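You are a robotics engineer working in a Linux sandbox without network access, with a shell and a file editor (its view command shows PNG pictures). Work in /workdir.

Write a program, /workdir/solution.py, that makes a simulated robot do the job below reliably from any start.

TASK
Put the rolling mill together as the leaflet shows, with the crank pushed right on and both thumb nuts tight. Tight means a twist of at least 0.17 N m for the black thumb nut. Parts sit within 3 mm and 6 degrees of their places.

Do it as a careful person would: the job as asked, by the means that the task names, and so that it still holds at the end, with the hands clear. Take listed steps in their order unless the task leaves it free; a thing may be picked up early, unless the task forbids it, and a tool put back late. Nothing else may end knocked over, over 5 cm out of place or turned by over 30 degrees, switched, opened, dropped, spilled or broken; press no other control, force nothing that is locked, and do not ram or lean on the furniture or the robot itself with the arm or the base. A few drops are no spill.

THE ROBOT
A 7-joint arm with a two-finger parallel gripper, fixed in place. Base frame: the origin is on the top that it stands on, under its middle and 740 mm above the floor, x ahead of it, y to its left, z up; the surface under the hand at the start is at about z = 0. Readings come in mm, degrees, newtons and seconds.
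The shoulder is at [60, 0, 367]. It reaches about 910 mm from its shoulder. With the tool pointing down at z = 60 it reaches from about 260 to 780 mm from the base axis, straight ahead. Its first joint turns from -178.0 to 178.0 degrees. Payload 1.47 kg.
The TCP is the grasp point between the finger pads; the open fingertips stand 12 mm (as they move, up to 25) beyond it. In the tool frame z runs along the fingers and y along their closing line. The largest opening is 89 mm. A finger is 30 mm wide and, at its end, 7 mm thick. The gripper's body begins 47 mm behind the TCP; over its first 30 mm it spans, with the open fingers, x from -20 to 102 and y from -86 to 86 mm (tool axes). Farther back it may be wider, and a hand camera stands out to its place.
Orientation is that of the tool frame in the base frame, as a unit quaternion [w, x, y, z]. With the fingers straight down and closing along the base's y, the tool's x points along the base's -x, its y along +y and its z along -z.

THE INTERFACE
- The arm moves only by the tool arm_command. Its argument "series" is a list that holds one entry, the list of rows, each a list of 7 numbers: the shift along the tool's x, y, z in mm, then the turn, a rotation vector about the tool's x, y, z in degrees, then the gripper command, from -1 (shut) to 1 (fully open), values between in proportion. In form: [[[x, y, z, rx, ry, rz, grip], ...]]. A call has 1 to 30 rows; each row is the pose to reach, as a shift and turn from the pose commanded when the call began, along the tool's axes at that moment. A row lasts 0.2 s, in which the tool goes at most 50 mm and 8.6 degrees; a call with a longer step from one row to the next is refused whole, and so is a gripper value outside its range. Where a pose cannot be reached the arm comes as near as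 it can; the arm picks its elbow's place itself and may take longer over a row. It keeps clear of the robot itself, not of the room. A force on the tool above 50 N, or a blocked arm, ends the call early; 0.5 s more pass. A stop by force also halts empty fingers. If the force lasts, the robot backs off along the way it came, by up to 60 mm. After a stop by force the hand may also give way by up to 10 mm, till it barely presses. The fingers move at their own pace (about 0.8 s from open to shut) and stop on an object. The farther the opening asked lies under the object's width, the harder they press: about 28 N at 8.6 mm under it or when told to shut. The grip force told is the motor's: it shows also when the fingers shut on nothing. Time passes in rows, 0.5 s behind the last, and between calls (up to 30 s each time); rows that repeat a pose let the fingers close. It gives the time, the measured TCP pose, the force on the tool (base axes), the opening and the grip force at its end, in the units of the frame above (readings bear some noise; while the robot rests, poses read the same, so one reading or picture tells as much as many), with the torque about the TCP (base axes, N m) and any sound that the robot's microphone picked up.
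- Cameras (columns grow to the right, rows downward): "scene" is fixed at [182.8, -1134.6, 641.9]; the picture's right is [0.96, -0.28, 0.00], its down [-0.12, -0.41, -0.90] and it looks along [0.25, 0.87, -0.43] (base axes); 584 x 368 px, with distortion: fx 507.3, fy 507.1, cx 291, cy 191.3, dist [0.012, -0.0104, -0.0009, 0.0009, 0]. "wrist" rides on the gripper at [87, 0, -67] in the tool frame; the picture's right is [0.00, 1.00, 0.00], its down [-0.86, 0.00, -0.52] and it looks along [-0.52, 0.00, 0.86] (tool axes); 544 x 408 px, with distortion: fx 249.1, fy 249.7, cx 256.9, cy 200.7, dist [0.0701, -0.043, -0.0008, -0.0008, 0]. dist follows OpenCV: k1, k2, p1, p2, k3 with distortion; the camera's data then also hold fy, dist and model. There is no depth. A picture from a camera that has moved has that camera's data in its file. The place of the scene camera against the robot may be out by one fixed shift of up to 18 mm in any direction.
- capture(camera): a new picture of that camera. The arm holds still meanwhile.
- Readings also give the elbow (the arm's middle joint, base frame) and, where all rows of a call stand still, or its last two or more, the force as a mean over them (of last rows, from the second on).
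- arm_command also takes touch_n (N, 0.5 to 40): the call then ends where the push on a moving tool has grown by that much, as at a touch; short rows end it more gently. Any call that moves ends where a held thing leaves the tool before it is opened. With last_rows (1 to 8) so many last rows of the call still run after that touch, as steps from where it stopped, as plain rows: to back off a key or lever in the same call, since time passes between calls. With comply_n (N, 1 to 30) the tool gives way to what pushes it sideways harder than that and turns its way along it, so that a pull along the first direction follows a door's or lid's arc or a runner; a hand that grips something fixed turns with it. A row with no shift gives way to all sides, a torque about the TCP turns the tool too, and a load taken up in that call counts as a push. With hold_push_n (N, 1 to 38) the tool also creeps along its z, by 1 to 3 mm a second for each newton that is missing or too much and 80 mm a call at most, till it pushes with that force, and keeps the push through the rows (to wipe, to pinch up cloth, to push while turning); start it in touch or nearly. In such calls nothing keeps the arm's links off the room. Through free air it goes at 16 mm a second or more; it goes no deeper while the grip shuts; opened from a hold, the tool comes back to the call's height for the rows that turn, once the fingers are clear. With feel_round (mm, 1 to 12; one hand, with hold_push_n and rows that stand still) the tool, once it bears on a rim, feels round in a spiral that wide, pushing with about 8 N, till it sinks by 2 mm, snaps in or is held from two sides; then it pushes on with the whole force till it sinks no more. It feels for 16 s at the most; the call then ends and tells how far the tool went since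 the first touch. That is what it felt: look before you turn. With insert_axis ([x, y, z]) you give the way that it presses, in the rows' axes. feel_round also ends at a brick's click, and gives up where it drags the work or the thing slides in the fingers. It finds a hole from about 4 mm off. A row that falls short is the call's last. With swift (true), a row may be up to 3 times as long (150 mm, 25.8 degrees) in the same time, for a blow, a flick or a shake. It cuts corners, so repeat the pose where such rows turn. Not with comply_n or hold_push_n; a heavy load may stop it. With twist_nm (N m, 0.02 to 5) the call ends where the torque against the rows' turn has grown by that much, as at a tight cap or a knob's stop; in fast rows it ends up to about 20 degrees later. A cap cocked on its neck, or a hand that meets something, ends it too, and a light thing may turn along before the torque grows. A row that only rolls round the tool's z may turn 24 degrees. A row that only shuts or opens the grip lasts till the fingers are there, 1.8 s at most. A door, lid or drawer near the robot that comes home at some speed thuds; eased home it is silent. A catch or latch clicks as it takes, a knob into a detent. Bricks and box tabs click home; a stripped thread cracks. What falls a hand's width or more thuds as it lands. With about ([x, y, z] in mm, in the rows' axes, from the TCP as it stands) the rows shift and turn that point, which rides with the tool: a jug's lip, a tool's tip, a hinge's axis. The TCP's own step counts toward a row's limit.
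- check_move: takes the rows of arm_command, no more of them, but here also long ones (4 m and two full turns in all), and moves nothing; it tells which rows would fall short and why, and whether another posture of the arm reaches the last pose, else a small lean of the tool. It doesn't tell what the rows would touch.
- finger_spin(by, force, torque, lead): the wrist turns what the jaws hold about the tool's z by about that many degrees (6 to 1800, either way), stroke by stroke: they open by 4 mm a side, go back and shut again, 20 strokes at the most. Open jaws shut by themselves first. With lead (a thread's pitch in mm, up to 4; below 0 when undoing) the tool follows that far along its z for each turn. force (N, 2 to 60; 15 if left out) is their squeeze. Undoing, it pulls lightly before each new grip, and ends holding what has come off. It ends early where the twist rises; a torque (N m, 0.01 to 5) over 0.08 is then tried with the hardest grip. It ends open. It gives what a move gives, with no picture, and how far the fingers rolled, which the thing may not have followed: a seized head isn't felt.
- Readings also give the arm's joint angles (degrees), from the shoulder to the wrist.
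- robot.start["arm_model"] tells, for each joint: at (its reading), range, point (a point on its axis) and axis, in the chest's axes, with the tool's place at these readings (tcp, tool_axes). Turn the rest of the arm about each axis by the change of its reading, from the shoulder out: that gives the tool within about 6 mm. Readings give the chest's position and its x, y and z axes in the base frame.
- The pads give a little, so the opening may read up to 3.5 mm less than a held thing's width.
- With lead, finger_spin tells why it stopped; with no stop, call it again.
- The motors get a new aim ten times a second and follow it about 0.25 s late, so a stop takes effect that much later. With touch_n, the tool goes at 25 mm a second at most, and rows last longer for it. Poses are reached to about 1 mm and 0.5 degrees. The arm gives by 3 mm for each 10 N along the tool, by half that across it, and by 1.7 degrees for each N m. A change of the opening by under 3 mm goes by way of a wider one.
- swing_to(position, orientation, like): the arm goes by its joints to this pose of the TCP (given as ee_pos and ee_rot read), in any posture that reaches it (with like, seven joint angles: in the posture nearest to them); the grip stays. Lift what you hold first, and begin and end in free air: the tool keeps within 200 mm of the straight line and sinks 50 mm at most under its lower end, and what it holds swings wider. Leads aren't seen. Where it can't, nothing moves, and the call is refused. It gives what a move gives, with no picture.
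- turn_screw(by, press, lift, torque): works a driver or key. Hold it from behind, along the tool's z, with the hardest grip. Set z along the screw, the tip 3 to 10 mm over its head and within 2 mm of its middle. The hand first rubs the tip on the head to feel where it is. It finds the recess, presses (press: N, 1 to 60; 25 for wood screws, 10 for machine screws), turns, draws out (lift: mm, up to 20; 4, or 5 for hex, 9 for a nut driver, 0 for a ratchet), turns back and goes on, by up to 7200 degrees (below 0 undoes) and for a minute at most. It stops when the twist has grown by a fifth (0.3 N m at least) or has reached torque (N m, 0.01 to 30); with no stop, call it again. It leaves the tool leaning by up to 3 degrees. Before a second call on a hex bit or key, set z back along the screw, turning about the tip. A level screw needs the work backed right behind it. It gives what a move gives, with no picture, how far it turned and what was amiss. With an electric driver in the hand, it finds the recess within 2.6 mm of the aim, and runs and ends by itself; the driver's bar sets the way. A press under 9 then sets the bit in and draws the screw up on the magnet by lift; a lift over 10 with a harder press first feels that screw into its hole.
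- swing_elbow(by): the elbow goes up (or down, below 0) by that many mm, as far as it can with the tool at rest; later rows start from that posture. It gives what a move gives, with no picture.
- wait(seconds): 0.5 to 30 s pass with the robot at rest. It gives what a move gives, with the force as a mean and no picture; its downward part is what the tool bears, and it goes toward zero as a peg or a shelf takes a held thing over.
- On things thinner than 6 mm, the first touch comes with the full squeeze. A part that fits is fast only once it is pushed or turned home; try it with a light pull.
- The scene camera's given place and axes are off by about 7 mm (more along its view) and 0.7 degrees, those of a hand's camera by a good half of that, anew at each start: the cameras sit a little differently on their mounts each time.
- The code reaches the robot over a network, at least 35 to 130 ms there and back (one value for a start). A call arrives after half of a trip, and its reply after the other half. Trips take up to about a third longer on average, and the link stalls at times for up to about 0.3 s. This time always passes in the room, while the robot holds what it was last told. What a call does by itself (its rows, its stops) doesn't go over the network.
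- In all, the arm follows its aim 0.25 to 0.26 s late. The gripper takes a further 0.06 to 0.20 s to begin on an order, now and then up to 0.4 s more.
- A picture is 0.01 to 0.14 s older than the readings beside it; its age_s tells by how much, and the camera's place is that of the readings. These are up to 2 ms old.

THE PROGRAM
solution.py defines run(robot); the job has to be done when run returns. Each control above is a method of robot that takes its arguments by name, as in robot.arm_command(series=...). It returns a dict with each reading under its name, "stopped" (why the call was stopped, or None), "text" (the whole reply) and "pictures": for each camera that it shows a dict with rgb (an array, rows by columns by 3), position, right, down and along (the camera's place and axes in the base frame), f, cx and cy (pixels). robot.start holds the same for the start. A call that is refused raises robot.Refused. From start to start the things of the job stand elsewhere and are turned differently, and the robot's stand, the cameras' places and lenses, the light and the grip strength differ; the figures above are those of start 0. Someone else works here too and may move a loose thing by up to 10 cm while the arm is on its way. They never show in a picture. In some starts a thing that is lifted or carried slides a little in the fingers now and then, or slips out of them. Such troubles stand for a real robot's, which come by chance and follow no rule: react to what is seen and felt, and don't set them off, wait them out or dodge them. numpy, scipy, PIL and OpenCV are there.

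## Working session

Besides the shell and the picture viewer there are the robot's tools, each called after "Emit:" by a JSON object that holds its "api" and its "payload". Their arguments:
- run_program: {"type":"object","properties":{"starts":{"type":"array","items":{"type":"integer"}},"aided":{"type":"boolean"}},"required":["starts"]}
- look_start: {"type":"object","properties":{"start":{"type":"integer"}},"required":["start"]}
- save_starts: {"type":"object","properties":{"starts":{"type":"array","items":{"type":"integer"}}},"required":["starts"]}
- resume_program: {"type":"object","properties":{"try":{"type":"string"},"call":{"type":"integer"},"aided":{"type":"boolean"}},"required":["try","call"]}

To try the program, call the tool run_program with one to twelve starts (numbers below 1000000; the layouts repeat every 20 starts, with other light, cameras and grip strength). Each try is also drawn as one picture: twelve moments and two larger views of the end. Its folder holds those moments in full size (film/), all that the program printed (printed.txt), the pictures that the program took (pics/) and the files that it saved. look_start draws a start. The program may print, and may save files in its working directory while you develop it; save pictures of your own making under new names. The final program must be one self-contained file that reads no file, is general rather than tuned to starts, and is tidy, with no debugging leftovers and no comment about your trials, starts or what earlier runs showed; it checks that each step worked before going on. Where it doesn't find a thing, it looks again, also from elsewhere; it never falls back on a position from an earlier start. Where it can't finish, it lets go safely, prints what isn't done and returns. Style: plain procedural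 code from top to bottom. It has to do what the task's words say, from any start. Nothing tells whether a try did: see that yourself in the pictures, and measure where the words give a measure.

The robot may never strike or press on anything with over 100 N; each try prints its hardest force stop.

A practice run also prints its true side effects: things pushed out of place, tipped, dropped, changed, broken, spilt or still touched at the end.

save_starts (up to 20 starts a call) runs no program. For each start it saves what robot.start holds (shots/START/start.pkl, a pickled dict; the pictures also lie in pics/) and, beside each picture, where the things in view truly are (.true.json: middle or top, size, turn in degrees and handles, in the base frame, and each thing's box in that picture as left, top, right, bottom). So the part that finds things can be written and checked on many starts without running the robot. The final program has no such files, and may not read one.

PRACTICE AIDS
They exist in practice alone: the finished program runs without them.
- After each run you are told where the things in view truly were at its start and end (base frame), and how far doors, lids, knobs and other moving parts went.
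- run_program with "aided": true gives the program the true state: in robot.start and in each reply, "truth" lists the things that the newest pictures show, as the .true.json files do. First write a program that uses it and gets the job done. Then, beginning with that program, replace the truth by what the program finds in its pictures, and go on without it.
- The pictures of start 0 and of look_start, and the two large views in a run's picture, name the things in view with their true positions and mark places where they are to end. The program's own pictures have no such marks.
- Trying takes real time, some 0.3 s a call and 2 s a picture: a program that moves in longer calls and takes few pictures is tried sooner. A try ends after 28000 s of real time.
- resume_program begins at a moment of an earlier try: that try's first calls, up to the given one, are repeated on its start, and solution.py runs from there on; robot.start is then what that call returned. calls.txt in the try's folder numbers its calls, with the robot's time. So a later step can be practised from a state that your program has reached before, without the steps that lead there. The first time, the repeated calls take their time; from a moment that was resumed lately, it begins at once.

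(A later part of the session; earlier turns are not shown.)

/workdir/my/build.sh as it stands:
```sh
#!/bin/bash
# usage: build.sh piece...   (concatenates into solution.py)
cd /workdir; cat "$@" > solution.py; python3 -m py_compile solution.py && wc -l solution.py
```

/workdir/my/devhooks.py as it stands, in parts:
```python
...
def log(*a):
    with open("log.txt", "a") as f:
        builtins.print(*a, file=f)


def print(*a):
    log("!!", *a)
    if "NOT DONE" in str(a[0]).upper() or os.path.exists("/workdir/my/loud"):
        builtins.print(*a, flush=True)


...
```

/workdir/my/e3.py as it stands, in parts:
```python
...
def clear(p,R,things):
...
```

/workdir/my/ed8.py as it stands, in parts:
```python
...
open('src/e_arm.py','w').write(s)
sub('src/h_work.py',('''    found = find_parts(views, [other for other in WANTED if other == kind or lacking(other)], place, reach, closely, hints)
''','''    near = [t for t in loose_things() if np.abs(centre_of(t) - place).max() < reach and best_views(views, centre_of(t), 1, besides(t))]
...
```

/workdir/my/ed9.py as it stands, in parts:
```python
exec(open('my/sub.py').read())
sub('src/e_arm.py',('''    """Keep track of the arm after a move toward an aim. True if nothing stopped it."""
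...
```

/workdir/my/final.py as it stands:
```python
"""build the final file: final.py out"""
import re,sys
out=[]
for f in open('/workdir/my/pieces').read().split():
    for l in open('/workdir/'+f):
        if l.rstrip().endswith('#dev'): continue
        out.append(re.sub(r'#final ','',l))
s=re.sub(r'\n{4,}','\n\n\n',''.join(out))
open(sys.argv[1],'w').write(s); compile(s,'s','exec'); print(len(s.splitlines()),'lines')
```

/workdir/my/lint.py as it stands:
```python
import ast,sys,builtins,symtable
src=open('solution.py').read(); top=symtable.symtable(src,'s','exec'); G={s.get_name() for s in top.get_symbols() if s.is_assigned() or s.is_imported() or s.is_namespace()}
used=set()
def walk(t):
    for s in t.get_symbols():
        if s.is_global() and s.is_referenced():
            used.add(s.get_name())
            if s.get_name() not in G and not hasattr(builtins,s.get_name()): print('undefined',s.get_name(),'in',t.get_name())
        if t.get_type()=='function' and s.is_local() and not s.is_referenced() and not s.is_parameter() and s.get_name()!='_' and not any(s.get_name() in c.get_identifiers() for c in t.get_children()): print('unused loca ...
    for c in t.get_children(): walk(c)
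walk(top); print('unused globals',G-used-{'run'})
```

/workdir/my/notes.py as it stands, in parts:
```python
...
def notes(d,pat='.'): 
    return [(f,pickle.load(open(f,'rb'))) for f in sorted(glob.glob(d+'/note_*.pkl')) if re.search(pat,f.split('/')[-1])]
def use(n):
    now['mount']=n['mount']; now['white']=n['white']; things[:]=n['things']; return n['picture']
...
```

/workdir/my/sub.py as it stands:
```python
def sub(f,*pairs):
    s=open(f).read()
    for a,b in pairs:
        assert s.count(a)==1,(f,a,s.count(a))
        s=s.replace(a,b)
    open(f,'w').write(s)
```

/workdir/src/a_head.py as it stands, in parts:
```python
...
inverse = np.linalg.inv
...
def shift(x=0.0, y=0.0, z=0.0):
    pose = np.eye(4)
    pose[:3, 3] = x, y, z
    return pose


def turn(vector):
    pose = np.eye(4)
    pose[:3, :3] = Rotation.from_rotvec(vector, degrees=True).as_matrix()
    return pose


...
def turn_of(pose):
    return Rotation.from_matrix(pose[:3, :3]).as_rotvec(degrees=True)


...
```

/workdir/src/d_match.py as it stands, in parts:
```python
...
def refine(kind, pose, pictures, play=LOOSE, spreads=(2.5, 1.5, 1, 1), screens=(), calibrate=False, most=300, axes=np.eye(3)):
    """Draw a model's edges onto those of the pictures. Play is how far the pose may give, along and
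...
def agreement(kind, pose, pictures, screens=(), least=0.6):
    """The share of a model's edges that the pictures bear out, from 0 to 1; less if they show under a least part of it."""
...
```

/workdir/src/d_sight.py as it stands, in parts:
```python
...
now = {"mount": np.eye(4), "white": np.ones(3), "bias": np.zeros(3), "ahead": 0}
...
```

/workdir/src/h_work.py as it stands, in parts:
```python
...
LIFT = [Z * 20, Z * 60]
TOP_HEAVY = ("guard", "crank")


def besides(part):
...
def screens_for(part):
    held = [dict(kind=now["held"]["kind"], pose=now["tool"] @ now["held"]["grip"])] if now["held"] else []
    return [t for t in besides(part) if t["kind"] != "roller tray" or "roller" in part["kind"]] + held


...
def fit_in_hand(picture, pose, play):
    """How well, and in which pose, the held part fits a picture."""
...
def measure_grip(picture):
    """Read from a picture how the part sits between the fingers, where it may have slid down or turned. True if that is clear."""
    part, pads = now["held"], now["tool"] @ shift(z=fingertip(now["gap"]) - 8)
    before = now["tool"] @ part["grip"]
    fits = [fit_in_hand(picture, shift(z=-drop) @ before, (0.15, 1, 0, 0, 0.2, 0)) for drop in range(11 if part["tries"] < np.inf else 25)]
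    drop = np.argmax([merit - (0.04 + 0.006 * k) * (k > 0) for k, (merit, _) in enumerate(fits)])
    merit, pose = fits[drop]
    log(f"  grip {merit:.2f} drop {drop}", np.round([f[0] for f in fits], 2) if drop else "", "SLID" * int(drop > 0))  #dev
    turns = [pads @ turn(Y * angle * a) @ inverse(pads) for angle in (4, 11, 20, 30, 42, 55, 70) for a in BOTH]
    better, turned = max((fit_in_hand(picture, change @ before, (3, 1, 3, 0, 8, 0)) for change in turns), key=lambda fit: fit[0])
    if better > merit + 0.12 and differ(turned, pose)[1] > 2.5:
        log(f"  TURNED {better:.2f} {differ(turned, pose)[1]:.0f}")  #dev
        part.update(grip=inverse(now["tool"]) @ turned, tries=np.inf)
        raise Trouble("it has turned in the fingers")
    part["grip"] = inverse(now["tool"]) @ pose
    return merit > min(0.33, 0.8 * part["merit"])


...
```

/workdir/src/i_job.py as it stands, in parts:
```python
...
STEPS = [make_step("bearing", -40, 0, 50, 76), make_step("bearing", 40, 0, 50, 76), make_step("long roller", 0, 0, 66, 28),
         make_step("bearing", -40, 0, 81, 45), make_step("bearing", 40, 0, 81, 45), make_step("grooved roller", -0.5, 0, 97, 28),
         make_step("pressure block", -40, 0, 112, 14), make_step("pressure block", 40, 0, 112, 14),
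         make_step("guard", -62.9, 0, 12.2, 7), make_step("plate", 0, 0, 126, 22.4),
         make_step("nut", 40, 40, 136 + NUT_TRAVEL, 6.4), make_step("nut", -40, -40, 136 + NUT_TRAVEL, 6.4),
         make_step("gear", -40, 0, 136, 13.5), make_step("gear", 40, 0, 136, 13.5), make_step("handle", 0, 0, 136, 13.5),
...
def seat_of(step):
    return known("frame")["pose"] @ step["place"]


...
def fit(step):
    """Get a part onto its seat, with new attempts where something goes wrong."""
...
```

```bash
cd /workdir; python3 - <<'E'
import glob,re
for f in sorted(glob.glob('runs/0[234]*/log.txt')):
    L=open(f).read().split('\n')
    for i,l in enumerate(L):
        if l.startswith(' handle') and 'aside=False' in l:
            blk=[]
            for m in L[i+1:i+16]:
                if re.match(r' \w',m): break
                blk.append(m)
            g=[m.split()[1] for m in blk if m.startswith('  grip')]
            c=[m.split()[1] for m in blk if m.startswith('  closed')]
            s=[m.split()[-1] for m in blk if m.startswith('  sits')]
            w=[m.split('gap')[1].split()[2] for m in blk if m.startswith('  grasp off')]
            if s: print(f.split('/')[1], 'lean',l.split('lean')[1].split()[0],'w',w,'closed',c,'grip',g,'sits',s[:2])
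E
cat my/notes.py; cat my/devhooks.py | head -80
```

```text
022_start2 lean 0 w ['15'] closed ['0.55'] grip ['0.66'] sits ['0.4', '0.0']
022_start8 lean 30 w ['15'] closed ['0.42'] grip ['0.58'] sits ['0.5', '0.0']
023_start3 lean 1 w ['15'] closed ['0.51'] grip ['0.56'] sits ['0.1', '0.0']
025_start25 lean 10 w ['15'] closed ['0.45'] grip ['0.46'] sits ['0.8', '0.0']
025_start36 lean 11 w ['15'] closed ['0.59'] grip ['0.67'] sits ['0.9', '0.0']
025_start39 lean 0 w ['15'] closed ['0.52'] grip ['0.43'] sits ['0.5', '0.0']
026_start42 lean 1 w ['15'] closed ['0.42'] grip ['0.49'] sits ['0.9', '0.0']
026_start44 lean 42 w ['56'] closed ['0.64'] grip ['0.61'] sits ['1.2', '0.0']
026_start46 lean 10 w ['15'] closed ['0.59'] grip ['0.58'] sits ['1.1', '0.0']
026_start47 lean 20 w ['56'] closed ['0.62'] grip ['0.66'] sits ['0.6', '0.0']
028_start48 lean 30 w ['15'] closed ['0.25'] grip ['0.53'] sits ['0.6', '0.0']
028_start49 lean 0 w ['15'] closed ['0.44'] grip ['0.40'] sits ['1.0', '0.0']
028_start53 lean 0 w ['15'] closed ['0.65'] grip ['0.62'] sits ['0.5', '0.0']
028_start55 lean 0 w ['15'] closed ['0.58'] grip ['0.64'] sits ['0.3', '0.0']
028_start60 lean 0 w ['15'] closed ['0.68'] grip ['0.61'] sits ['0.4', '0.0']
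029_start45 lean 10 w ['15'] closed ['0.45'] grip ['0.38'] sits ['0.5', '0.0']
029_start50 lean 30 w ['15'] closed ['0.37'] grip ['0.49'] sits ['0.4', '0.0']
029_start51 lean 20 w ['15'] closed ['0.60'] grip ['0.53'] sits ['1.0', '0.0']
029_start58 lean 30 w ['56'] closed ['0.59'] grip ['0.54'] sits ['0.5', '0.0']
029_start69 lean 1 w ['15'] closed ['0.52'] grip ['0.42'] sits ['0.7', '0.0']
029_start72 lean 19 w ['56'] closed ['0.61'] grip ['0.69'] sits ['0.7', '0.0']
029_start74 lean 0 w ['15'] closed ['0.42'] grip ['0.54'] sits ['1.1', '0.0']
030_start56 lean 9 w ['15'] closed ['0.54'] grip ['0.61'] sits ['0.4', '0.0']
030_start59 lean 0 w ['15'] closed ['0.59'] grip ['0.47'] sits ['1.2', '0.0']
030_start61 lean 11 w ['15'] closed ['0.44'] grip ['0.61'] sits ['0.5', '0.0']
030_start64 lean 42 w ['56'] closed ['0.67'] grip ['0.59'] sits ['0.8', '0.0']
030_start68 lean 30 w ['15'] closed ['0.41'] grip ['0.61'] sits ['0.2', '0.0']
030_start80 lean 0 w ['15'] closed ['0.63'] grip ['0.54'] sits ['0.9', '0.0']
030_start94 lean 0 w ['15'] closed ['0.38'] grip ['0.46'] sits ['0.8', '0.0']
033_start100 lean 0 w ['15'] closed ['0.57'] grip ['0.47'] sits ['0.3', '0.0']
033_start114 lean 1 w ['15'] closed ['0.31'] grip ['0.48'] sits ['1.0', '0.0']
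033_start65 lean 10 w ['15'] closed ['0.45'] grip ['0.43'] sits ['0.9', '0.0']
033_start67 lean 20 w ['56'] closed ['0.64'] grip ['0.59'] sits ['0.5', '0.0']
033_start75 lean 1 w ['15'] closed ['0.60'] grip ['0.66'] sits ['0.6', '0.0']
033_start76 lean 10 w ['15'] closed ['0.54'] grip ['0.60'] sits ['0.8', '0.0']
033_start83 lean 1 w ['15'] closed ['0.45'] grip ['0.57'] sits ['0.3', '0.0']
035_start73 lean 1 w ['15'] closed ['0.56'] grip ['0.51'] sits ['1.0', '0.0']
036_start62 lean 0 w ['15'] closed ['0.52'] grip ['0.57'] sits ['0.3', '0.0']
036_start66 lean 10 w ['15'] closed ['0.57'] grip ['0.51'] sits ['0.8', '0.0']
036_start70 lean 30 w ['15'] closed ['0.40'] grip ['0.61'] sits ['0.3', '0.0']
036_start89 lean 1 w ['15'] closed ['0.51'] grip ['0.45'] sits ['0.3', '0.0']
036_start92 lean 20 w ['56'] closed ['0.55'] grip ['0.60'] sits ['0.7', '0.0']
036_start93 lean 0 w ['15'] closed ['0.67'] grip ['0.60'] sits ['0.8', '0.0']
036_start95 lean 0 w ['15'] closed ['0.58'] grip ['0.61'] sits ['0.3', '0.0']
037_start112 lean 20 w ['56'] closed ['0.59'] grip ['0.59'] sits ['0.7', '0.0']
037_start84 lean 1 w ['15'] closed ['0.53'] grip ['0.59'] sits ['0.4', '0.0']
037_start88 lean 30 w ['15'] closed ['0.44'] grip ['0.59'] sits ['0.6', '0.0']
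037_start96 lean 10 w ['15'] closed ['0.57'] grip ['0.68'] sits ['0.6', '0.0']
037_start98 lean 30 w ['56'] closed ['0.67'] grip ['0.71'] sits ['0.4', '0.0']
037_start99 lean 0 w ['15'] closed ['0.58'] grip ['0.45'] sits ['0.8', '0.0']
040_start123 lean 1 w ['15'] closed ['0.45'] grip ['0.57'] sits ['0.2', '0.0']
040_start127 lean 21 w ['56'] closed ['0.68'] grip ['0.67'] sits ['0.7', '0.0']
042_start141 lean 10 w ['15'] closed ['0.46'] grip ['0.63'] sits ['0.7', '0.0']
042_start142 lean 1 w ['15'] closed ['0.39'] grip ['0.42'] sits ['1.0', '0.0']
042_start144 lean 42 w ['56'] closed ['0.73'] grip ['0.68'] sits ['0.6', '0.0']
042_start146 lean 10 w ['15'] closed ['0.57'] grip ['0.54'] sits ['1.1', '0.0']
042_start148 lean 29 w ['15'] closed ['0.33'] grip ['0.45'] sits ['0.5', '0.0']
042_start149 lean 0 w ['15'] closed ['0.57'] grip ['0.44'] sits ['0.8', '0.0']
042_start151 lean 20 w ['15'] closed ['0.45'] grip ['0.53'] sits ['1.5', '0.0']
042_start152 lean 20 w ['56'] closed ['0.59'] grip ['0.57'] sits ['0.5', '0.0']
043_start140 lean 0 w ['15'] closed ['0.66'] grip ['0.63'] sits ['0.4', '0.0']
043_start145 lean 10 w ['15'] closed ['0.52'] grip ['0.52'] sits ['0.8', '0.0']
043_start150 lean 30 w ['15'] closed ['0.51'] grip ['0.61'] sits ['0.5', '0.0']
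043_start153 lean 0 w ['15'] closed ['0.64'] grip ['0.62'] sits ['0.4', '0.0']
043_start154 lean 0 w ['15'] closed ['0.56'] grip ['0.66'] sits ['0.7', '0.0']
043_start155 lean 0 w ['15'] closed ['0.55'] grip ['0.37'] sits ['3.9', '0.0']
043_start156 lean 9 w ['15'] closed ['0.58'] grip ['0.66'] sits ['0.9', '0.0']
043_start158 lean 30 w ['56'] closed ['0.58'] grip ['0.63'] sits ['0.5', '0.0']
"""usage: notes.py rundir regex cols  -> montage of noted pictures with overlays"""
exec(open('my/dev.py').read())
import re
def notes(d,pat='.'): 
    return [(f,pickle.load(open(f,'rb'))) for f in sorted(glob.glob(d+'/note_*.pkl')) if re.search(pat,f.split('/')[-1])]
def use(n):
    now['mount']=n['mount']; now['white']=n['white']; things[:]=n['things']; return n['picture']
def draw(im,p,kind,T,col,sc,off,screens=()):
    q=dict(p,free=np.ones_like(p['free']))
    _,uv,_,_=outline(MODELS[kind],T,q,500,screens)
    for u in (uv-off+.5)*sc-.5: cv2.circle(im,(int(round(u[0])),int(round(u[1]))),1,col,-1)
if __name__=='__main__':
    ims=[]; ov=len(sys.argv)<5
    for f,n in notes(sys.argv[1],sys.argv[2]):
        p=use(n); off=np.array([117,60]); sc=400/280
        im=p['rgb'][60:340,117:397,::-1]; im=cv2.resize(((im/255.)**.75*255).astype(np.uint8),None,fx=sc,fy=sc,interpolation=cv2.INTER_CUBIC)
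        if ov and n['held']: draw(im,p,n['held']['kind'],n['tool']@n['held']['grip'],(0,255,0),sc,off)
        im=np.ascontiguousarray(im[::-1,::-1]); cv2.putText(im,f.split('/')[-1][5:-4],(4,14),0,.5,(0,255,255),1); ims.append(im)
    mont(ims,'my/t.png',int(sys.argv[3]))


# dev hooks
import os, sys, pickle, time, builtins, json


def log(*a):
    with open("log.txt", "a") as f:
        builtins.print(*a, file=f)


def print(*a):
    log("!!", *a)
    if "NOT DONE" in str(a[0]).upper() or os.path.exists("/workdir/my/loud"):
        builtins.print(*a, flush=True)


class Counted:
    def __init__(s, robot, calls):
        s.robot, s.calls, s.Refused, s.start = robot, calls, robot.Refused, robot.start
        s.cmd = None
        s.d = json.load(open("/workdir/my/fake.json")).get(os.getcwd().split("start")[-1], 0) if os.path.exists("/workdir/my/fake.json") else 0
        s.F = shift(60) @ turn(Z * s.d) @ shift(-60)
        if s.d:
            s.start = s.fake(dict(s.start))
            a = s.start["arm_model"] = dict(s.start["arm_model"])
            a.update(at=[a["at"][0] + s.d, *a["at"][1:]], point=carry(s.F, np.array(a["point"])), axis=np.array(a["axis"]) @ s.F[:3, :3].T,
                     tcp=carry(s.F, np.array(a["tcp"])), tool_axes=np.array(a["tool_axes"]) @ s.F[:3, :3].T)
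            things[0]["pose"] = s.F

    def quat(s, q, sign):
        x, y, z, w = (Rotation.from_rotvec([0, 0, sign * s.d], degrees=True) * Rotation.from_quat([*q[1:], q[0]])).as_quat()
        return [w, x, y, z]

    def fake(s, r):
        if "ee_pos" in r:
            r.update({"ee_pos": carry(s.F, np.array(r["ee_pos"])), "ee_rot": s.quat(r["ee_rot"], 1), "joint angles": [r["joint angles"][0] + s.d, *r["joint angles"][1:]]})
        r["pictures"] = {n: dict(p, position=carry(s.F, np.array(p["position"])), **{k: s.F[:3, :3] @ p[k] for k in ("right", "down", "along")}) for n, p in r.get("pictures", {}).items()}
        return r

    def __getattr__(s, name):
        def call(**k):
            s.calls += 1
            if s.d and name == "swing_to":
                k = dict(position=carry(inverse(s.F), np.array(k["position"])).tolist(), orientation=s.quat(k["orientation"], -1), like=[k["like"][0] - s.d, *k["like"][1:]])
            r = getattr(s.robot, name)(**k)
            r = s.fake(dict(r)) if s.d else r
            if "clock" in r:
                now["clock"], now["text"] = r["clock"], r["text"]
            extra = ""
            if "ee_pos" in r:
                w, x, y, z = r["ee_rot"]
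                T = shift(*r["ee_pos"]); T[:3, :3] = Rotation.from_quat([x, y, z, w]).as_matrix()
                if name == "arm_command" and not r["stopped"] and s.cmd is not None and set(k) <= {"series", "touch_n"}:
                    row = k["series"][0][-1]
                    s.cmd = s.cmd @ shift(*row[:3]) @ turn(np.array(row[3:6]))
                    extra = f"ERR {(T - s.cmd)[:3, 3].round(2).tolist()} {turn_of(T @ inverse(s.cmd)).round(2).tolist()} "
                else:
                    s.cmd = T
            with open("trace.txt", "a") as f:
                f.write(extra)
                f.write(f"{s.calls} {name} { {a: b for a, b in k.items() if a != 'series'} } rows={len(k['series'][0]) if 'series' in k else 0} | " + r["text"].replace("\n", " | ")[:700] + "\n")
            return r
        return call


def slim(x):
    if isinstance(x, dict):
        return {k: slim(v) for k, v in x.items() if k not in ("shades", "grain", "paints", "robot", "mishaps", "tools", "guesses")}
    return [slim(v) for v in x] if isinstance(x, list) else x


def lean(t):
    return {k: v for k, v in t.items() if k != "views"}


def note(tag, picture):
    pickle.dump(dict(tag=tag, picture=slim(picture), things=[lean(t) for t in things], tool=now["tool"], gap=now["gap"], mount=now["mount"], white=now["white"],
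                     held=now["held"] and lean(now["held"])), open(f"note_{now['robot'].calls:04d}_{tag}.pkl", "wb"))
```

```bash
cd /workdir; export OMP_NUM_THREADS=1 OPENBLAS_NUM_THREADS=1; cat > my/hturn.py <<'E'
exec(open('my/notes.py').read().split("if __name__")[0])
for d in sorted(glob.glob('runs/04[23]_*')+glob.glob('runs/03[67]_*')):
    for f,n in notes(d,'hover'):
        if not n['held'] or n['held']['kind']!='handle': continue
        p=use(n); now.update(held=n['held'],tool=n['tool'],gap=n['gap'])
        before=n['tool']@n['held']['grip']
        ms=[fit_in_hand(p,before@turn(Z*a),(0.15,1,0,0,0.2,0))[0] for a in (-8,-6,-4,-2,0,2,4,6,8)]
        print(d.split('/')[1],n['gap'],np.round(ms,2))
E
time python3 my/hturn.py
```

```text
036_start62 14.5 [0.27 0.26 0.39 0.48 0.55 0.48 0.42 0.36 0.29]
036_start66 14.7 [0.23 0.24 0.36 0.42 0.51 0.41 0.39 0.32 0.29]
036_start70 15.1 [0.36 0.42 0.44 0.55 0.59 0.48 0.38 0.4  0.38]
036_start89 14.7 [0.21 0.28 0.34 0.37 0.44 0.35 0.33 0.28 0.19]
036_start92 58.0 [0.26 0.3  0.39 0.51 0.6  0.5  0.39 0.31 0.29]
036_start93 14.7 [0.28 0.29 0.42 0.47 0.54 0.5  0.44 0.42 0.31]
036_start95 14.8 [0.28 0.35 0.43 0.49 0.6  0.45 0.39 0.34 0.26]
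037_start112 57.9 [0.31 0.35 0.44 0.54 0.59 0.47 0.37 0.31 0.3 ]
037_start84 14.9 [0.29 0.29 0.38 0.47 0.62 0.45 0.39 0.3  0.3 ]
037_start88 14.6 [0.3  0.36 0.44 0.51 0.57 0.47 0.39 0.41 0.38]
037_start96 14.8 [0.29 0.31 0.46 0.54 0.63 0.56 0.42 0.36 0.29]
037_start98 58.1 [0.3  0.33 0.41 0.57 0.71 0.52 0.43 0.37 0.33]
037_start99 15.1 [0.19 0.21 0.33 0.36 0.45 0.37 0.33 0.3  0.23]
042_start141 14.9 [0.28 0.37 0.41 0.51 0.6  0.47 0.4  0.33 0.31]
042_start142 14.7 [0.22 0.23 0.31 0.39 0.42 0.38 0.39 0.34 0.3 ]
042_start144 57.8 [0.48 0.54 0.52 0.63 0.68 0.61 0.55 0.61 0.52]
042_start146 14.9 [0.28 0.28 0.39 0.47 0.53 0.44 0.39 0.3  0.24]
042_start148 14.7 [0.25 0.3  0.31 0.41 0.46 0.4  0.33 0.33 0.3 ]
042_start149 15.0 [0.22 0.3  0.34 0.37 0.45 0.4  0.31 0.25 0.2 ]
042_start151 14.6 [0.21 0.3  0.32 0.36 0.47 0.39 0.33 0.33 0.25]
042_start152 57.7 [0.32 0.35 0.43 0.53 0.57 0.51 0.41 0.32 0.31]
043_start140 14.6 [0.32 0.33 0.43 0.5  0.62 0.5  0.43 0.31 0.27]
043_start145 14.6 [0.25 0.25 0.38 0.45 0.51 0.43 0.39 0.31 0.28]
043_start150 14.8 [0.34 0.38 0.44 0.55 0.6  0.47 0.4  0.41 0.36]
043_start153 14.7 [0.3  0.38 0.46 0.55 0.6  0.51 0.45 0.41 0.32]
043_start154 14.9 [0.35 0.37 0.47 0.55 0.64 0.57 0.5  0.38 0.36]
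043_start155 14.9 [0.22 0.26 0.32 0.34 0.37 0.47 0.51 0.47 0.41]
043_start156 14.9 [0.31 0.34 0.46 0.55 0.63 0.58 0.42 0.37 0.33]
043_start158 57.9 [0.28 0.33 0.36 0.47 0.63 0.58 0.49 0.4  0.33]
real	0m9.789s
user	0m7.790s
sys	0m0.932s
```

```bash
cd /workdir; python3 - <<'E'
import glob,re,collections
A=collections.defaultdict(list)
for f in sorted(glob.glob('runs/0[34]*/log.txt')):
    L=open(f).read().split('\n'); kind=None
    for i,l in enumerate(L):
        m=re.match(r' (\w[\w ]*?) (ROUGH )?aside',l)
        if m: kind=m.group(1)
        if l.startswith('  after merit') and L[i+1].startswith('  sits'):
            v=re.findall(r'-?\d+\.\d*',L[i+1]); v=list(map(float,v))
            A[kind].append((v[3],(v[0]**2+v[1]**2+v[2]**2)**.5,f.split('/')[1]))
import numpy as np
for k,v in A.items():
    a=np.array([x[0] for x in v]); d=np.array([x[1] for x in v])
    print(k,len(v),'angle pct',np.percentile(a,[50,90,99,100]).round(1),'dist',np.percentile(d,[50,90,99,100]).round(1), [(x[0],x[2]) for x in v if x[0]>3])
E
```

```text
bearing 182 angle pct [1.2 2.1 4.2 4.9] dist [0.8 1.4 3.5 4.7] [(4.1, '030_start61'), (4.0, '037_start84'), (4.4, '042_start144'), (3.2, '042_start148'), (4.9, '043_start154'), (3.8, '043_start155')]
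long roller 46 angle pct [0.7 1.5 2.  2. ] dist [1.2 1.7 1.9 2. ] []
grooved roller 46 angle pct [0.6 1.2 2.4 2.4] dist [1.  2.2 3.2 3.2] []
pressure block 92 angle pct [1.  1.5 1.7 1.9] dist [0.6 1.2 1.5 2.2] []
guard 46 angle pct [0.9 1.6 2.3 2.3] dist [1.5 2.9 3.4 3.6] []
plate 46 angle pct [0.4 0.8 1.3 1.3] dist [0.8 1.3 1.6 1.6] []
nut 92 angle pct [0.6 0.9 1.1 1.2] dist [0.6 1.5 3.  3.2] []
gear 92 angle pct [0.4 0.8 1.  1.1] dist [0.7 1.1 1.3 1.3] []
handle 46 angle pct [0.6 1.  2.8 3.9] dist [0.8 1.3 1.9 2. ] [(3.9, '043_start155')]
crank 46 angle pct [1.8 3.6 3.9 3.9] dist [1.  1.9 3.4 4.5] [(3.9, '030_start64'), (3.8, '035_start73'), (3.8, '036_start62'), (3.2, '036_start66'), (3.5, '037_start98'), (3.2, '042_start141'), (3.6, '042_start152'), (3.7, '043_start140'), (3.1, '043_start158')]
```

```bash
cd /workdir; export OMP_NUM_THREADS=1 OPENBLAS_NUM_THREADS=1; cat > my/cturn.py <<'E'
exec(open('my/notes.py').read().split("if __name__")[0])
for d in sorted(glob.glob('runs/04[23]_*')+glob.glob('runs/03[67]_*')):
    ns=notes(d,'after')
    if not ns: continue
    f,n=ns[-1]
    p=use(n); now.update(held=None,tool=n['tool'],gap=n['gap'])
    part=[t for t in things if t['kind']=='crank']
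    if not part: continue
    part=part[0]; seat=seat_of(STEPS[-1]); screens=screens_for(part)
    out=[]
    for rot in (3,10):
        pose=refine('crank',seat,[p],np.r_[5,1,1,rot,rot,rot],screens=screens,axes=seat[:3,:3])
        e=inverse(seat)@pose
        out.append(f"{e[:3,3].round(1)} {turn_of(e).round(1)} m {agreement('crank',pose,[p],screens,.2):.2f}")
    print(d.split('/')[1],*out,sep=' | ')
E
time python3 my/cturn.py
```

```text
036_start62 | [-0.7  0.1 -0.9] [ 2.8 -2.4  0.6] m 0.69 | [-0.7  0.  -1.1] [ 3.  -3.3  0.5] m 0.70
036_start66 | [ 0.2  0.1 -0.5] [-3.  -0.9  0.3] m 0.55 | [-0.1  0.4 -0.7] [-4.1 -1.2  1.3] m 0.56
036_start70 | [-1.2  0.4 -0.5] [ 1.1  0.  -0.3] m 0.60 | [-1.2  0.4 -0.5] [ 1.2 -0.1 -0.4] m 0.60
036_start89 | [-1.6 -0.3 -0.6] [-2.1 -1.5 -0.4] m 0.64 | [-1.7 -0.2 -0.9] [-2.3 -2.8 -0.3] m 0.64
036_start92 | [-0.2  0.9 -0.3] [-1.7 -0.2  0.6] m 0.56 | [-0.6  1.  -0.4] [-2.1 -0.7  1. ] m 0.56
036_start93 | [-0.5  0.8 -0.2] [-0.3  1.3 -0.8] m 0.67 | [-0.3  0.8 -0.1] [-0.3  1.7 -0.9] m 0.67
036_start95 | [-1.8 -0.1 -0.3] [ 0.5 -0.9 -0.6] m 0.57 | [-2.1 -0.2 -0.7] [ 0.6 -1.8 -0.7] m 0.57
037_start112 | [-0.7  0.4 -0.7] [-0.2 -1.9  0.2] m 0.60 | [-0.7  0.4 -0.9] [-0.3 -2.9  0.3] m 0.61
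037_start84 | [-0.7 -1.  -0.5] [-0.7 -2.5 -0. ] m 0.62 | [-0.7 -1.  -0.6] [-0.7 -2.8 -0.1] m 0.62
037_start88 | [-1.8 -0.1 -0.7] [ 2.9  0.1 -0.2] m 0.51 | [-1.9 -0.3 -1. ] [ 3.2 -1.   0. ] m 0.51
037_start96 | [-0.2 -0.3 -0.3] [ 0.1 -0.6 -0.9] m 0.63 | [-0.1 -0.3 -0.4] [ 0.4 -0.8 -1.8] m 0.63
037_start98 | [-0.3  0.2 -0.6] [-2.4 -2.6 -0.3] m 0.62 | [-0.4  0.3 -0.8] [-2.6 -3.1 -0.2] m 0.63
037_start99 | [0.2 1.8 0. ] [-0.6  0.2 -0.1] m 0.62 | [0.2 1.8 0. ] [-0.8  0.3  0. ] m 0.62
042_start141 | [-0.3 -0.3 -0.1] [-3.  -0.8  0.4] m 0.60 | [-0.1 -0.3 -0.4] [-3.2 -2.1  0.9] m 0.61
042_start142 | [-0.2  0.  -0.4] [-1.2 -0.8  0.2] m 0.59 | [-0.6  0.1 -0.6] [-1.4 -1.6  0.4] m 0.58
042_start144 | [-0.6 -0.2 -0.4] [-1.7 -1.1 -0.2] m 0.60 | [-0.7 -0.1 -0.5] [-1.8 -1.4 -0.2] m 0.60
042_start146 | [-0.1  0.  -0.4] [ 0.1 -1.1  0.4] m 0.59 | [-0.  -0.  -0.5] [ 0.2 -1.9  0.5] m 0.59
042_start148 | [-1.1  0.4 -0.8] [ 1.4 -0.8 -0.4] m 0.45 | [-1.4  0.2 -1. ] [ 1.8 -2.   0.1] m 0.46
042_start149 | [-0.9 -0.1  0. ] [-2.4  1.1 -0.2] m 0.75 | [-1.  -0.3  0.2] [0.6 1.4 0.5] m 0.66
042_start151 | [-0.5  0.8 -0.3] [-0.1  0.3 -0.1] m 0.51 | [-0.3  0.8 -0.2] [-0.2  0.7 -0.1] m 0.52
042_start152 | [-2.  -0.2 -0.7] [ 2.9 -2.   0.5] m 0.54 | [-2.1 -0.3 -1. ] [ 3.2 -3.4  0.4] m 0.55
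043_start140 | [-1.4  0.4 -0.8] [ 2.8 -2.3  0.1] m 0.72 | [-1.5  0.3 -1. ] [ 3.1 -3.  -0.2] m 0.73
043_start145 | [-1.1  0.2 -0.4] [ 1.9 -1.   0.5] m 0.60 | [-0.9  0.1 -1.1] [ 2.1 -3.5  0.6] m 0.61
043_start150 | [-0.1  0.4 -0.5] [ 0.8 -1.6 -0.3] m 0.66 | [-0.2  0.4 -0.6] [ 1.  -2.1 -0.5] m 0.67
043_start153 | [-1.7  0.9 -0.7] [ 1.5 -0.5 -0.1] m 0.68 | [-1.6  0.9 -0.7] [ 1.7 -0.5 -0.3] m 0.68
043_start154 | [-0.4 -0.6 -0. ] [-0.   0.4 -0.2] m 0.81 | [-0.4 -0.6 -0.1] [-0.   0.4 -0.2] m 0.81
043_start155 | [-2.   0.6 -0.5] [-0.4 -1.3 -0.9] m 0.53 | [-2.2  0.6 -0.8] [-0.5 -2.2 -1. ] m 0.52
043_start156 | [-0.4 -0.5 -0.1] [ 2.2  0.2 -0.3] m 0.54 | [-0.1 -0.6 -0. ] [ 2.5  0.7 -0.7] m 0.53
043_start158 | [ 0.2  0.1 -0.4] [-2.7 -1.3  0.1] m 0.61 | [-0.1  0.1 -0.5] [-3.  -1.9  0.3] m 0.62
real	0m3.165s
user	0m2.587s
sys	0m0.283s
```

```bash
cd /workdir; export OMP_NUM_THREADS=1 OPENBLAS_NUM_THREADS=1; cat > my/cturn2.py <<'E'
exec(open('my/notes.py').read().split("if __name__")[0])
for d in sorted(glob.glob('runs/04[23]_*')+glob.glob('runs/03[0367]_*')):
    ns=notes(d,'after')
    if not ns: continue
    f,n=ns[-1]
    p=use(n); now.update(held=None,tool=n['tool'],gap=n['gap'])
    part=[t for t in things if t['kind']=='crank']
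    if not part: continue
    part=part[0]; seat=seat_of(STEPS[-1]); screens=screens_for(part)
    pose=refine('crank',seat,[p],np.r_[5,1,1,10,10,10],screens=screens,axes=seat[:3,:3])
    e=turn_of(inverse(seat)@pose).round(1)
    f,n=notes(d,'hover')[-1]; p=use(n); now.update(held=n['held'],tool=n['tool'],gap=n['gap'])
    g=inverse(n['held']['grip']); y=g[:3,1]
    before=n['tool']@n['held']['grip']
    A=(-8,-6,-4.5,-3,-1.5,0,1.5,3,4.5,6,8)
    ms=[fit_in_hand(p,before@turn(X*a),(0.15,1,0,0,0.2,0))[0] for a in A]
    print(d.split('/')[1],'end',e,'close',y.round(2),'ang',round((np.degrees(np.arctan2(y[2],y[1]))+90)%180-90),'gap',n['gap'],'best',A[np.argmax(ms)],round(max(ms),2),round(ms[5],2))
E
time python3 my/cturn2.py
```

```text
030_start56 end [ 1.  -1.8 -0.3] close [-0. -1.  0.] ang 0 gap 22.0 best -1.5 0.6 0.57
030_start59 end [ 0.7 -2.3  0.3] close [ 0. -1. -0.] ang 0 gap 22.1 best 0 0.47 0.47
030_start61 end [ 1.2 -2.9  0.9] close [-0.   -0.95  0.31] ang -18 gap 21.7 best -1.5 0.41 0.39
030_start64 end [-3.5 -3.2  4.5] close [-0. -1.  0.] ang 0 gap 22.2 best 0 0.43 0.43
030_start68 end [-2.5  0.   0.3] close [ 0.   -0.81  0.59] ang -36 gap 22.1 best 0 0.56 0.56
030_start80 end [ 0.8 -3.3  0.5] close [-0. -1. -0.] ang 0 gap 22.1 best 0 0.54 0.54
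030_start94 end [ 2.1 -0.6 -0.2] close [0.   0.95 0.31] ang 18 gap 21.7 best -1.5 0.4 0.36
033_start100 end [-0.9 -3.5  0.6] close [-0. -1.  0.] ang 0 gap 22.1 best 1.5 0.47 0.46
033_start114 end [ 1.4  0.1 -1.3] close [-0.    0.95  0.31] ang 18 gap 21.7 best 6 0.45 0.4
033_start65 end [-1.1 -3.1  0.2] close [ 0. -1.  0.] ang 0 gap 21.9 best 0 0.41 0.41
033_start67 end [ 1.2 -3.5  0.3] close [ 0. -1. -0.] ang 0 gap 22.0 best 0 0.5 0.5
033_start73 end [ 0.  0. -0.] close [-0. -1.  0.] ang 0 gap 44.2 best 0 0.72 0.72
033_start75 end [ 0.2 -0.8  0. ] close [-0. -1. -0.] ang 0 gap 21.8 best 0 0.43 0.43
033_start76 end [0.1 0.6 0.5] close [ 0. -1.  0.] ang 0 gap 22.2 best 0 0.59 0.59
033_start83 end [-0.1 -3.3  0.2] close [ 0. -1.  0.] ang 0 gap 21.5 best 0 0.61 0.61
036_start62 end [ 3.  -3.3  0.5] close [-0. -1.  0.] ang 0 gap 21.9 best 0 0.5 0.5
036_start66 end [-4.1 -1.2  1.3] close [-0. -1. -0.] ang 0 gap 21.9 best -1.5 0.5 0.44
036_start70 end [ 1.2 -0.1 -0.4] close [-0.   -0.95  0.31] ang -18 gap 21.6 best 1.5 0.52 0.5
036_start89 end [-2.3 -2.8 -0.3] close [ 0. -1.  0.] ang 0 gap 21.8 best -3 0.44 0.44
036_start92 end [-2.1 -0.7  1. ] close [ 0. -1.  0.] ang 0 gap 22.0 best 0 0.45 0.45
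036_start93 end [-0.3  1.7 -0.9] close [-0.   -0.95  0.31] ang -18 gap 21.4 best -1.5 0.54 0.47
036_start95 end [ 0.6 -1.8 -0.7] close [ 0. -1. -0.] ang 0 gap 22.2 best -1.5 0.38 0.38
037_start112 end [-0.3 -2.9  0.3] close [-0. -1.  0.] ang 0 gap 21.8 best 0 0.45 0.45
037_start84 end [-0.7 -2.8 -0.1] close [ 0. -1.  0.] ang 0 gap 22.0 best 0 0.47 0.47
037_start88 end [ 3.3 -1.9  0.6] close [-0.   -0.81  0.59] ang -36 gap 22.2 best 0 0.58 0.58
037_start96 end [ 0.4 -0.8 -1.8] close [0.   0.95 0.31] ang 18 gap 21.3 best 1.5 0.54 0.53
037_start98 end [-2.6 -3.1 -0.2] close [-0.   -0.95 -0.31] ang 18 gap 21.6 best 1.5 0.48 0.47
037_start99 end [-0.8  0.3  0. ] close [-0.  1.  0.] ang 0 gap 22.1 best 1.5 0.57 0.56
042_start141 end [-3.2 -2.1  0.9] close [ 0.   -0.95  0.31] ang -18 gap 21.5 best 0 0.48 0.48
042_start142 end [-1.4 -1.6  0.4] close [-0. -1. -0.] ang 0 gap 21.9 best -1.5 0.44 0.41
042_start144 end [-1.8 -1.4 -0.2] close [-0. -1.  0.] ang 0 gap 21.9 best 0 0.56 0.56
042_start146 end [ 0.2 -1.9  0.5] close [-0. -1. -0.] ang 0 gap 21.8 best 0 0.48 0.48
042_start148 end [ 1.8 -1.9  0. ] close [-0.   -0.81  0.59] ang -36 gap 21.7 best 0 0.48 0.48
042_start149 end [0.6 1.7 0.5] close [-0.    0.95  0.31] ang 18 gap 21.1 best 6 0.45 0.41
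042_start151 end [-0.2  0.7 -0.1] close [-0.   -0.95  0.31] ang -18 gap 21.7 best -1.5 0.45 0.38
042_start152 end [ 3.2 -3.4  0.4] close [ 0. -1. -0.] ang 0 gap 22.3 best 0 0.47 0.47
043_start140 end [ 3.1 -3.  -0.2] close [-0. -1. -0.] ang 0 gap 22.0 best 0 0.54 0.54
043_start145 end [ 2.1 -3.5  0.6] close [-0. -1. -0.] ang 0 gap 21.9 best 0 0.46 0.46
043_start150 end [ 1.  -2.1 -0.5] close [-0. -1. -0.] ang 0 gap 21.7 best 1.5 0.51 0.49
043_start153 end [ 1.7 -0.5 -0.3] close [ 0.   -0.95  0.31] ang -18 gap 21.6 best -1.5 0.52 0.51
043_start154 end [-0.   0.3 -0.2] close [0.   0.95 0.31] ang 18 gap 21.5 best -4.5 0.56 0.53
043_start155 end [-0.5 -2.2 -1. ] close [-0. -1. -0.] ang 0 gap 22.0 best 0 0.41 0.41
043_start156 end [ 2.5  0.7 -0.7] close [-0. -1.  0.] ang 0 gap 21.9 best 0 0.57 0.57
043_start158 end [-3.  -1.9  0.3] close [ 0.   -0.95 -0.31] ang 18 gap 21.9 best 1.5 0.51 0.44
real	0m13.766s
user	0m11.751s
sys	0m0.661s
```

```bash
cd /workdir; export OMP_NUM_THREADS=1 OPENBLAS_NUM_THREADS=1; python3 - <<'E'
exec(open('my/sub.py').read())
sub('src/h_work.py',
('''    fits = [fit_in_hand(picture, shift(z=-drop) @ before, (0.15, 1, 0, 0, 0.2, 0)) for drop in range(11 if part["tries"] < np.inf else 25)]
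    drop = np.argmax([merit - (0.04 + 0.006 * k) * (k > 0) for k, (merit, _) in enumerate(fits)])
    merit, pose = fits[drop]
''','''    fits = [fit_in_hand(picture, shift(z=-drop) @ before, IN_HAND) for drop in range(11 if part["tries"] < np.inf else 25)]
    drop = np.argmax([merit - (0.04 + 0.006 * k) * (k > 0) for k, (merit, _) in enumerate(fits)])
    merit, pose = fits[drop]
    if part["kind"] == "handle":
        rolled = [fit_in_hand(picture, pose @ turn(Z * angle), IN_HAND) for angle in (-5, -3, 3, 5)]
        merit, pose = max([fits[drop], *rolled], key=lambda fit: fit[0])
'''),
('''TOP_HEAVY = ("guard", "crank")
''','''TOP_HEAVY = ("guard", "crank")
IN_HAND = (0.15, 1, 0, 0, 0.2, 0)
'''),
('''where it may have slid down or turned. True if that is clear."""''','''where it may have slid, rolled or turned. True if that is clear."""'''))
E
my/build.sh $(cat my/pieces) my/devhooks.py; cat > my/hturn2.py <<'E'
exec(open('my/notes.py').read().split("if __name__")[0])
log=lambda *a: None
for d in sorted(glob.glob('runs/04[23]_*')+glob.glob('runs/03[0367]_*')):
    for f,n in notes(d,'hover|aside'):
        if not n['held'] or n['held']['kind']!='handle': continue
        p=use(n); now.update(held=n['held'],tool=n['tool'],gap=n['gap'])
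        g=n['held']['grip'].copy()
        try: ok=measure_grip(p)
        except Trouble as t: ok=str(t)
        e=inverse(g)@n['held']['grip']
        if ok is not True and ok is not np.True_ or abs(turn_of(e)[2])>1: print(d.split('/')[1],f[-14:],ok,e[:3,3].round(1),turn_of(e).round(1))
E
python3 my/hturn2.py; grep -n -B12 -A40 "won't go in" runs/043_start156/log.txt | cut -c1-200
```

```text
2127 solution.py
030_start80 0507_hover.pkl True [-0.1 -0.2 -0. ] [ 0.  -0.1 -5. ]
030_start80 0511_aside.pkl True [-0.1 -1.2  0. ] [ 0.  -0.1 -5. ]
033_start100 0419_aside.pkl True [-0.1  3.   0.5] [-0.1  0.   3. ]
033_start100 0439_aside.pkl True [ 0.   0.  -0.1] [ 0.1  0.  -3. ]
042_start149 0461_aside.pkl True [ 0.2 -0.1  0.2] [ 0.  0. -3.]
042_start149 0481_aside.pkl True [-0.4  0.   0. ] [ 0.1 -0.   3. ]
043_start140 0437_aside.pkl True [0.4 0.  0.1] [ 0.  0. -3.]
043_start155 0445_hover.pkl True [-0.1  0.1 -0. ] [-0. -0.  5.]
151-  tap -1.4 -1.0 7.1
152-  tap 2.3 0.2 6.8
153-  tap -1.9 0.8 7.1
154-  tap 0.5 -1.4 7.0
155-  tap 1.2 1.3 6.7
156-  tap -2.4 -0.5 7.2
157-  tap 2.3 -0.6 6.9
158-  tap -1.0 1.4 6.7
159-  tap -0.9 -1.5 6.8
160-  tap 2.4 0.8 6.8
161-  tap -2.6 0.4 6.9
162-  tap 1.5 -1.4 6.8
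163:!! guard: it won't go in
164-  grip 0.64 drop 0  
165-  frame merit 0.79 moved [-0.2 -0. ] 0.0
166-   firm [-0.1 -0. ] 0.0
167-  tap 0.0 0.0 6.1
168-  tap -0.4 0.2 0.0
169-  after merit 0.88 True
170-  sits [ 1.3  0.6 -0.2] 0.9
171-  sits [ 0. -0. -0.] 0.0
172- plate aside=False cost 3.0 lean 0 call 369 t=595
173-  confirm flat=True merit 0.78 moved 0.3 [0.3 0.2] tilt 0
174-  grasp off [-0.1 -0.5  0.7] gap 36.3 of 36 force [ 0.35 -0.01  0.15]
175-  closed 0.64 [-0.3 -0.   0. ] 0.1
176-  grip 0.78 drop 1 [0.71 0.78 0.57 0.28 0.23 0.19 0.17 0.15 0.16 0.23 0.23] SLID
177-  frame merit 0.82 moved [0.1 0.1] 0.1
178-   firm [0.1 0.1] 0.0
179-  insert off [-0.1 -0.2 -1. ] True force [-0.2  2.1  3.6] gap 36.3
180-  after merit 0.80 True
181-  sits [-0.2 -0.2 -0.7] 0.6
182-  sits [ 0. -0.  0.] 0.0
183- nut aside=False cost 1.0 lean 0 call 387 t=623
184-  confirm flat=True merit 0.87 moved 0.6 [0.6 0.9] tilt 0
185-  grasp off [-0.4  0.6  0.4] gap 23.8 of 25 force [-0.12  0.01  0.18]
186-  closed 0.58 [ 0.1 -0.1  0. ] 0.0
187-  grip 0.70 drop 0  
188-  frame merit 0.75 moved [0.1 0.1] 0.0
189-   firm [0.  0.1] 0.0
190-  insert off [-0.  0.  0.] True force [ 0.1 -0.1 -0.4] gap 24.0
191-  after merit 0.90 True
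192-  sits [-0.  -0.3  0.7] 0.4
193-  sits [ 0. -0.  0.] 0.0
194-  frame merit 0.80 moved [ 0.8 -0.4] -0.0
195-   firm [ 0.1 -0.2] -0.1
196-  nut rise 6.7 merit 0.88 tight False
197-  spin 717.0 [-0.2 -0.2  2.6] 1120.0 7 None 0
198-  spin 776.3 [0.2 0.1 5.4] 900.0 6 None 0
199-  spin 800.3 [-0.7 -0.1  6.1] 135.0 3 the twist at the wrist rose to the torque asked for 0
200-  frame merit 0.78 moved [ 0.5 -0.2] -0.1
201-   firm [ 0.1 -0.1] -0.0
202-  nut rise 1.1 merit 0.87 tight True
203- nut aside=False cost 1.8 lean 1 call 419 t=808
```

```bash
cd /workdir; sed -n 112,135p runs/043_start156/log.txt | cut -c1-200; echo; grep -A40 "^ handle" runs/030_start80/log.txt | cut -c1-170 | head -60; python3 - <<'E'
import glob,re,collections
C=[]
for f in sorted(glob.glob('runs/0[34]*/log.txt')):
    n=sum(l.startswith('  tap') for l in open(f))
    if n: C.append(n)
print(sorted(C))
E
```

```text
  sits [ 0.2  0.3 -0.6] 0.8
  sits [-0.  0.  0.] 0.0
  SWUNG [-59.   4.   0. 151.  -8.  41. -14.] [-76.   4.   0. 151.   9.  40.  14.] [-66.   4. -10. 151.  10.  40.  13.] None
  look 3 guard [ 154. -225.   13.] [('', 0.84, [155.0, -224.0, 14.0], 90)]
 guard aside=True cost 14.4 lean 33 call 261 t=433
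  confirm flat=False merit 0.94 moved 0.1 [0.3 0.3] tilt 90
  grasp off [-0.   0.2 -0.2] gap 44.1 of 44 force [-0.04  0.06 -0.07]
  closed 0.79 [ 0.2 -0.  -0. ] 0.1
  grip 0.76 drop 0  
  put down short 0.4 True force [0.  0.7 0. ] tilt 0
  look 3 guard [ 400. -247.   62.] [('', 0.87, [400.0, -247.0, 62.0], 0), ('', 0.41, [384.0, -241.0, 66.0], 17), ('', 0.25, [358.0, -249.0, 31.0], 111)]
 guard aside=False cost 1.0 lean 0 call 281 t=473
  confirm flat=True merit 0.85 moved 0.4 [0.4 2.1] tilt 0
  grasp off [-0.5 -0.3  0.1] gap 44.3 of 44 force [0.15 0.06 0.22]
  closed 0.72 [-0.   0.1  0. ] 0.0
  SWUNG [-32.  -8.  -3. 126.  -0.  61. -37.] [ -7.   2.   0. 116.   0.  62.  26.] [-19.   2.  12. 116.  -0.  62.  26.] None
  grip 0.76 drop 0  
  frame merit 0.82 moved [-0.5  0.5] -0.0
   firm [-0.2  0.2] -0.0
  tap 0.0 0.0 7.0
  tap -0.4 0.2 7.1
  tap 0.1 -0.4 6.9
  tap 0.5 0.4 6.8
  tap -1.0 -0.1 7.1

 handle aside=True cost 44.1 lean 18 call 412 t=961
  confirm flat=True merit 0.63 moved 1.2 [1.2 3.2] tilt 103
!! handle: the fingers met something
  look 3 handle [763. 404.  12.] [('', 0.66, [763.0, 405.0, 12.0], 102), ('', 0.36, [764.0, 399.0, 27.0], 100)]
 handle aside=True cost 46.0 lean 19 call 425 t=990
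  confirm flat=False merit 0.73 moved 0.6 [0.7 0.3] tilt 102
  grasp off [ 1.  -0.1 -0.1] gap 30.4 of 33 force [ 0.13  0.16 -0.04]
  closed 0.39 [ 0.3  0.  -0. ] 0.1
  DRIFT [-38.   6.   2. 171.  14. -15. -12.] [ 18.  20. -73. 164. -66. -22.  54.]
  grip 0.66 drop 1 [0.6  0.66 0.62 0.51 0.48 0.44 0.4  0.32 0.33 0.37 0.35] SLID
  put down short -5.0 True force [-0.7  0.6  0.8] tilt 102
  look 3 handle [ 327. -241.   19.] [('', 0.71, [328.0, -241.0, 20.0], 103)]
 handle aside=True cost 16.5 lean 33 call 450 t=1032
  confirm flat=False merit 0.68 moved 0.3 [0.3 0.8] tilt 102
  grasp off [-0.2 -0.1  0.2] gap 57.9 of 56 force [ 0.05 -0.21  0.25]
  closed 0.58 [ 0.2  0.3 -0. ] 0.1
  SWUNG [-38.  31.  -2. 116.  -2.  65.  -0.] [-50.  26.   1. 132.  41.  62. -84.] [-43.  20.   0. 136.  24.  49. -48.] the held thing left the tool; the commanded pose is
!! handle: it slipped in the fingers or out of them
  look 6 handle [ 344. -188.   25.] [('', 0.66, [329.0, -240.0, 20.0], 102)]
  look 3 handle [ 329. -240.   20.] [('', 0.67, [329.0, -240.0, 20.0], 102)]
 handle aside=True cost 15.7 lean 42 call 475 t=1075
  confirm flat=True merit 0.70 moved 0.7 [0.7 1.4] tilt 103
  grasp off [-0.3 -0.4 -0.4] gap 30.2 of 33 force [-0.02  0.21  0.06]
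  closed 0.44 [ 0.1  0.3 -0. ] 0.1
  grip 0.62 drop 0  
  put down short -2.1 True force [0.2 0.6 0.1] tilt 0
  look 3 handle [ 398. -172.   43.] [('', 0.72, [397.0, -171.0, 34.0], 0)]
 handle aside=False cost 0.0 lean 0 call 495 t=1107
  confirm flat=True merit 0.75 moved 0.3 [0.3 0.3] tilt 0
  grasp off [ 0.  -0.2 -0.2] gap 14.6 of 15 force [0.21 0.28 0.05]
  closed 0.59 [0.1 0.1 0. ] 0.0
  grip 0.38 drop 0  
!! handle: it doesn't sit in the fingers as it did
  grip 0.37 drop 0  
  put down short 1.9 True force [-0.1 -0.1  0.4] tilt 0
  look 3 handle [ 399. -172.   36.] [('', 0.69, [400.0, -171.0, 34.0], 0)]
 handle aside=False cost 0.0 lean 0 call 520 t=1144
  confirm flat=True merit 0.68 moved 0.2 [0.2 0.5] tilt 0
  grasp off [0.1 0.1 0.2] gap 15.0 of 15 force [ 0.1  -0.24 -0.1 ]
  closed 0.63 [-0.3  0.2 -0. ] 0.1
  grip 0.54 drop 0  
  plate merit 0.69 moved [-0.1 -0.1] 0.2
   firm [-0.  -0.1] 0.1
  insert off [ 0.4 -0.3  0.2] True force [-0.   0.4  2.8] gap 15.0
  after merit 0.69 True
  sits [ 0.2 -0.5 -0.3] 0.9
  sits [0. 0. 0.] 0.0
 crank aside=True cost 1.1 lean 9 call 537 t=1169
  confirm flat=True merit 0.71 moved 0.9 [0.9 1.7] tilt 0
  grasp off [-0.4  0.3  0.6] gap 21.5 of 22 force [-0.13 -0.26  0.1 ]
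  closed 0.57 [-0.1 -0.  -0. ] 0.1
  grip 0.44 drop 4 [0.31 0.4  0.28 0.3  0.44 0.38 0.33 0.23 0.2  0.19 0.22] SLID
  put down short -2.7 True force [ 0.4 -0.1  0.3] tilt 0
  look 3 crank [ 398. -173.   34.] [('', 0.76, [399.0, -172.0, 37.0], 0), ('', 0.55, [377.0, -159.0, 38.0], 3)]
 crank aside=False cost 2.1 lean 20 call 559 t=1204
  confirm flat=True merit 0.74 moved 0.3 [0.3 0.3] tilt 0
  grasp off [ 0.5  0.8 -0.2] gap 22.1 of 22 force [ 0.13 -0.18 -0.14]
  closed 0.42 [-0.6 -0.2 -0. ] 0.0
  grip 0.54 drop 0  
  frame merit 0.78 moved [-0.3 -0.4] 0.3
[1, 1, 1, 1, 1, 1, 1, 1, 1, 1, 1, 1, 1, 1, 1, 1, 1, 1, 1, 1, 1, 2, 2, 2, 2, 2, 3, 3, 3, 3, 3, 3, 3, 4, 4, 4, 4, 4, 4, 5, 5, 9, 14, 22, 33, 34]
```

```bash
cd /workdir; python3 my/final.py solution.py; python3 my/lint.py | grep -v "unused local"; wc solution.py; grep -nE "#dev|log\(|note\(|pickle|open\(|truth" solution.py; grep -n "IN_HAND" solution.py; python3 -c "import ast;ast.parse(open('solution.py').read())"; awk 'length>150' solution.py | wc -l; df -h /workdir | tail -1
```

```text
1968 lines
unused globals set()
 1968 12755 99347 solution.py
409:    key = (*np.round(local / span * 12).tolist(), round(np.log(span) * 4))
1275:IN_HAND = (0.15, 1, 0, 0, 0.2, 0)
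1391:    fits = [fit_in_hand(picture, shift(z=-drop) @ before, IN_HAND) for drop in range(11 if part["tries"] < np.inf else 25)]
1395:        rolled = [fit_in_hand(picture, pose @ turn(Z * angle), IN_HAND) for angle in (-5, -3, 3, 5)]
3
/dev/vda        252G   22G   61G  26% /
```

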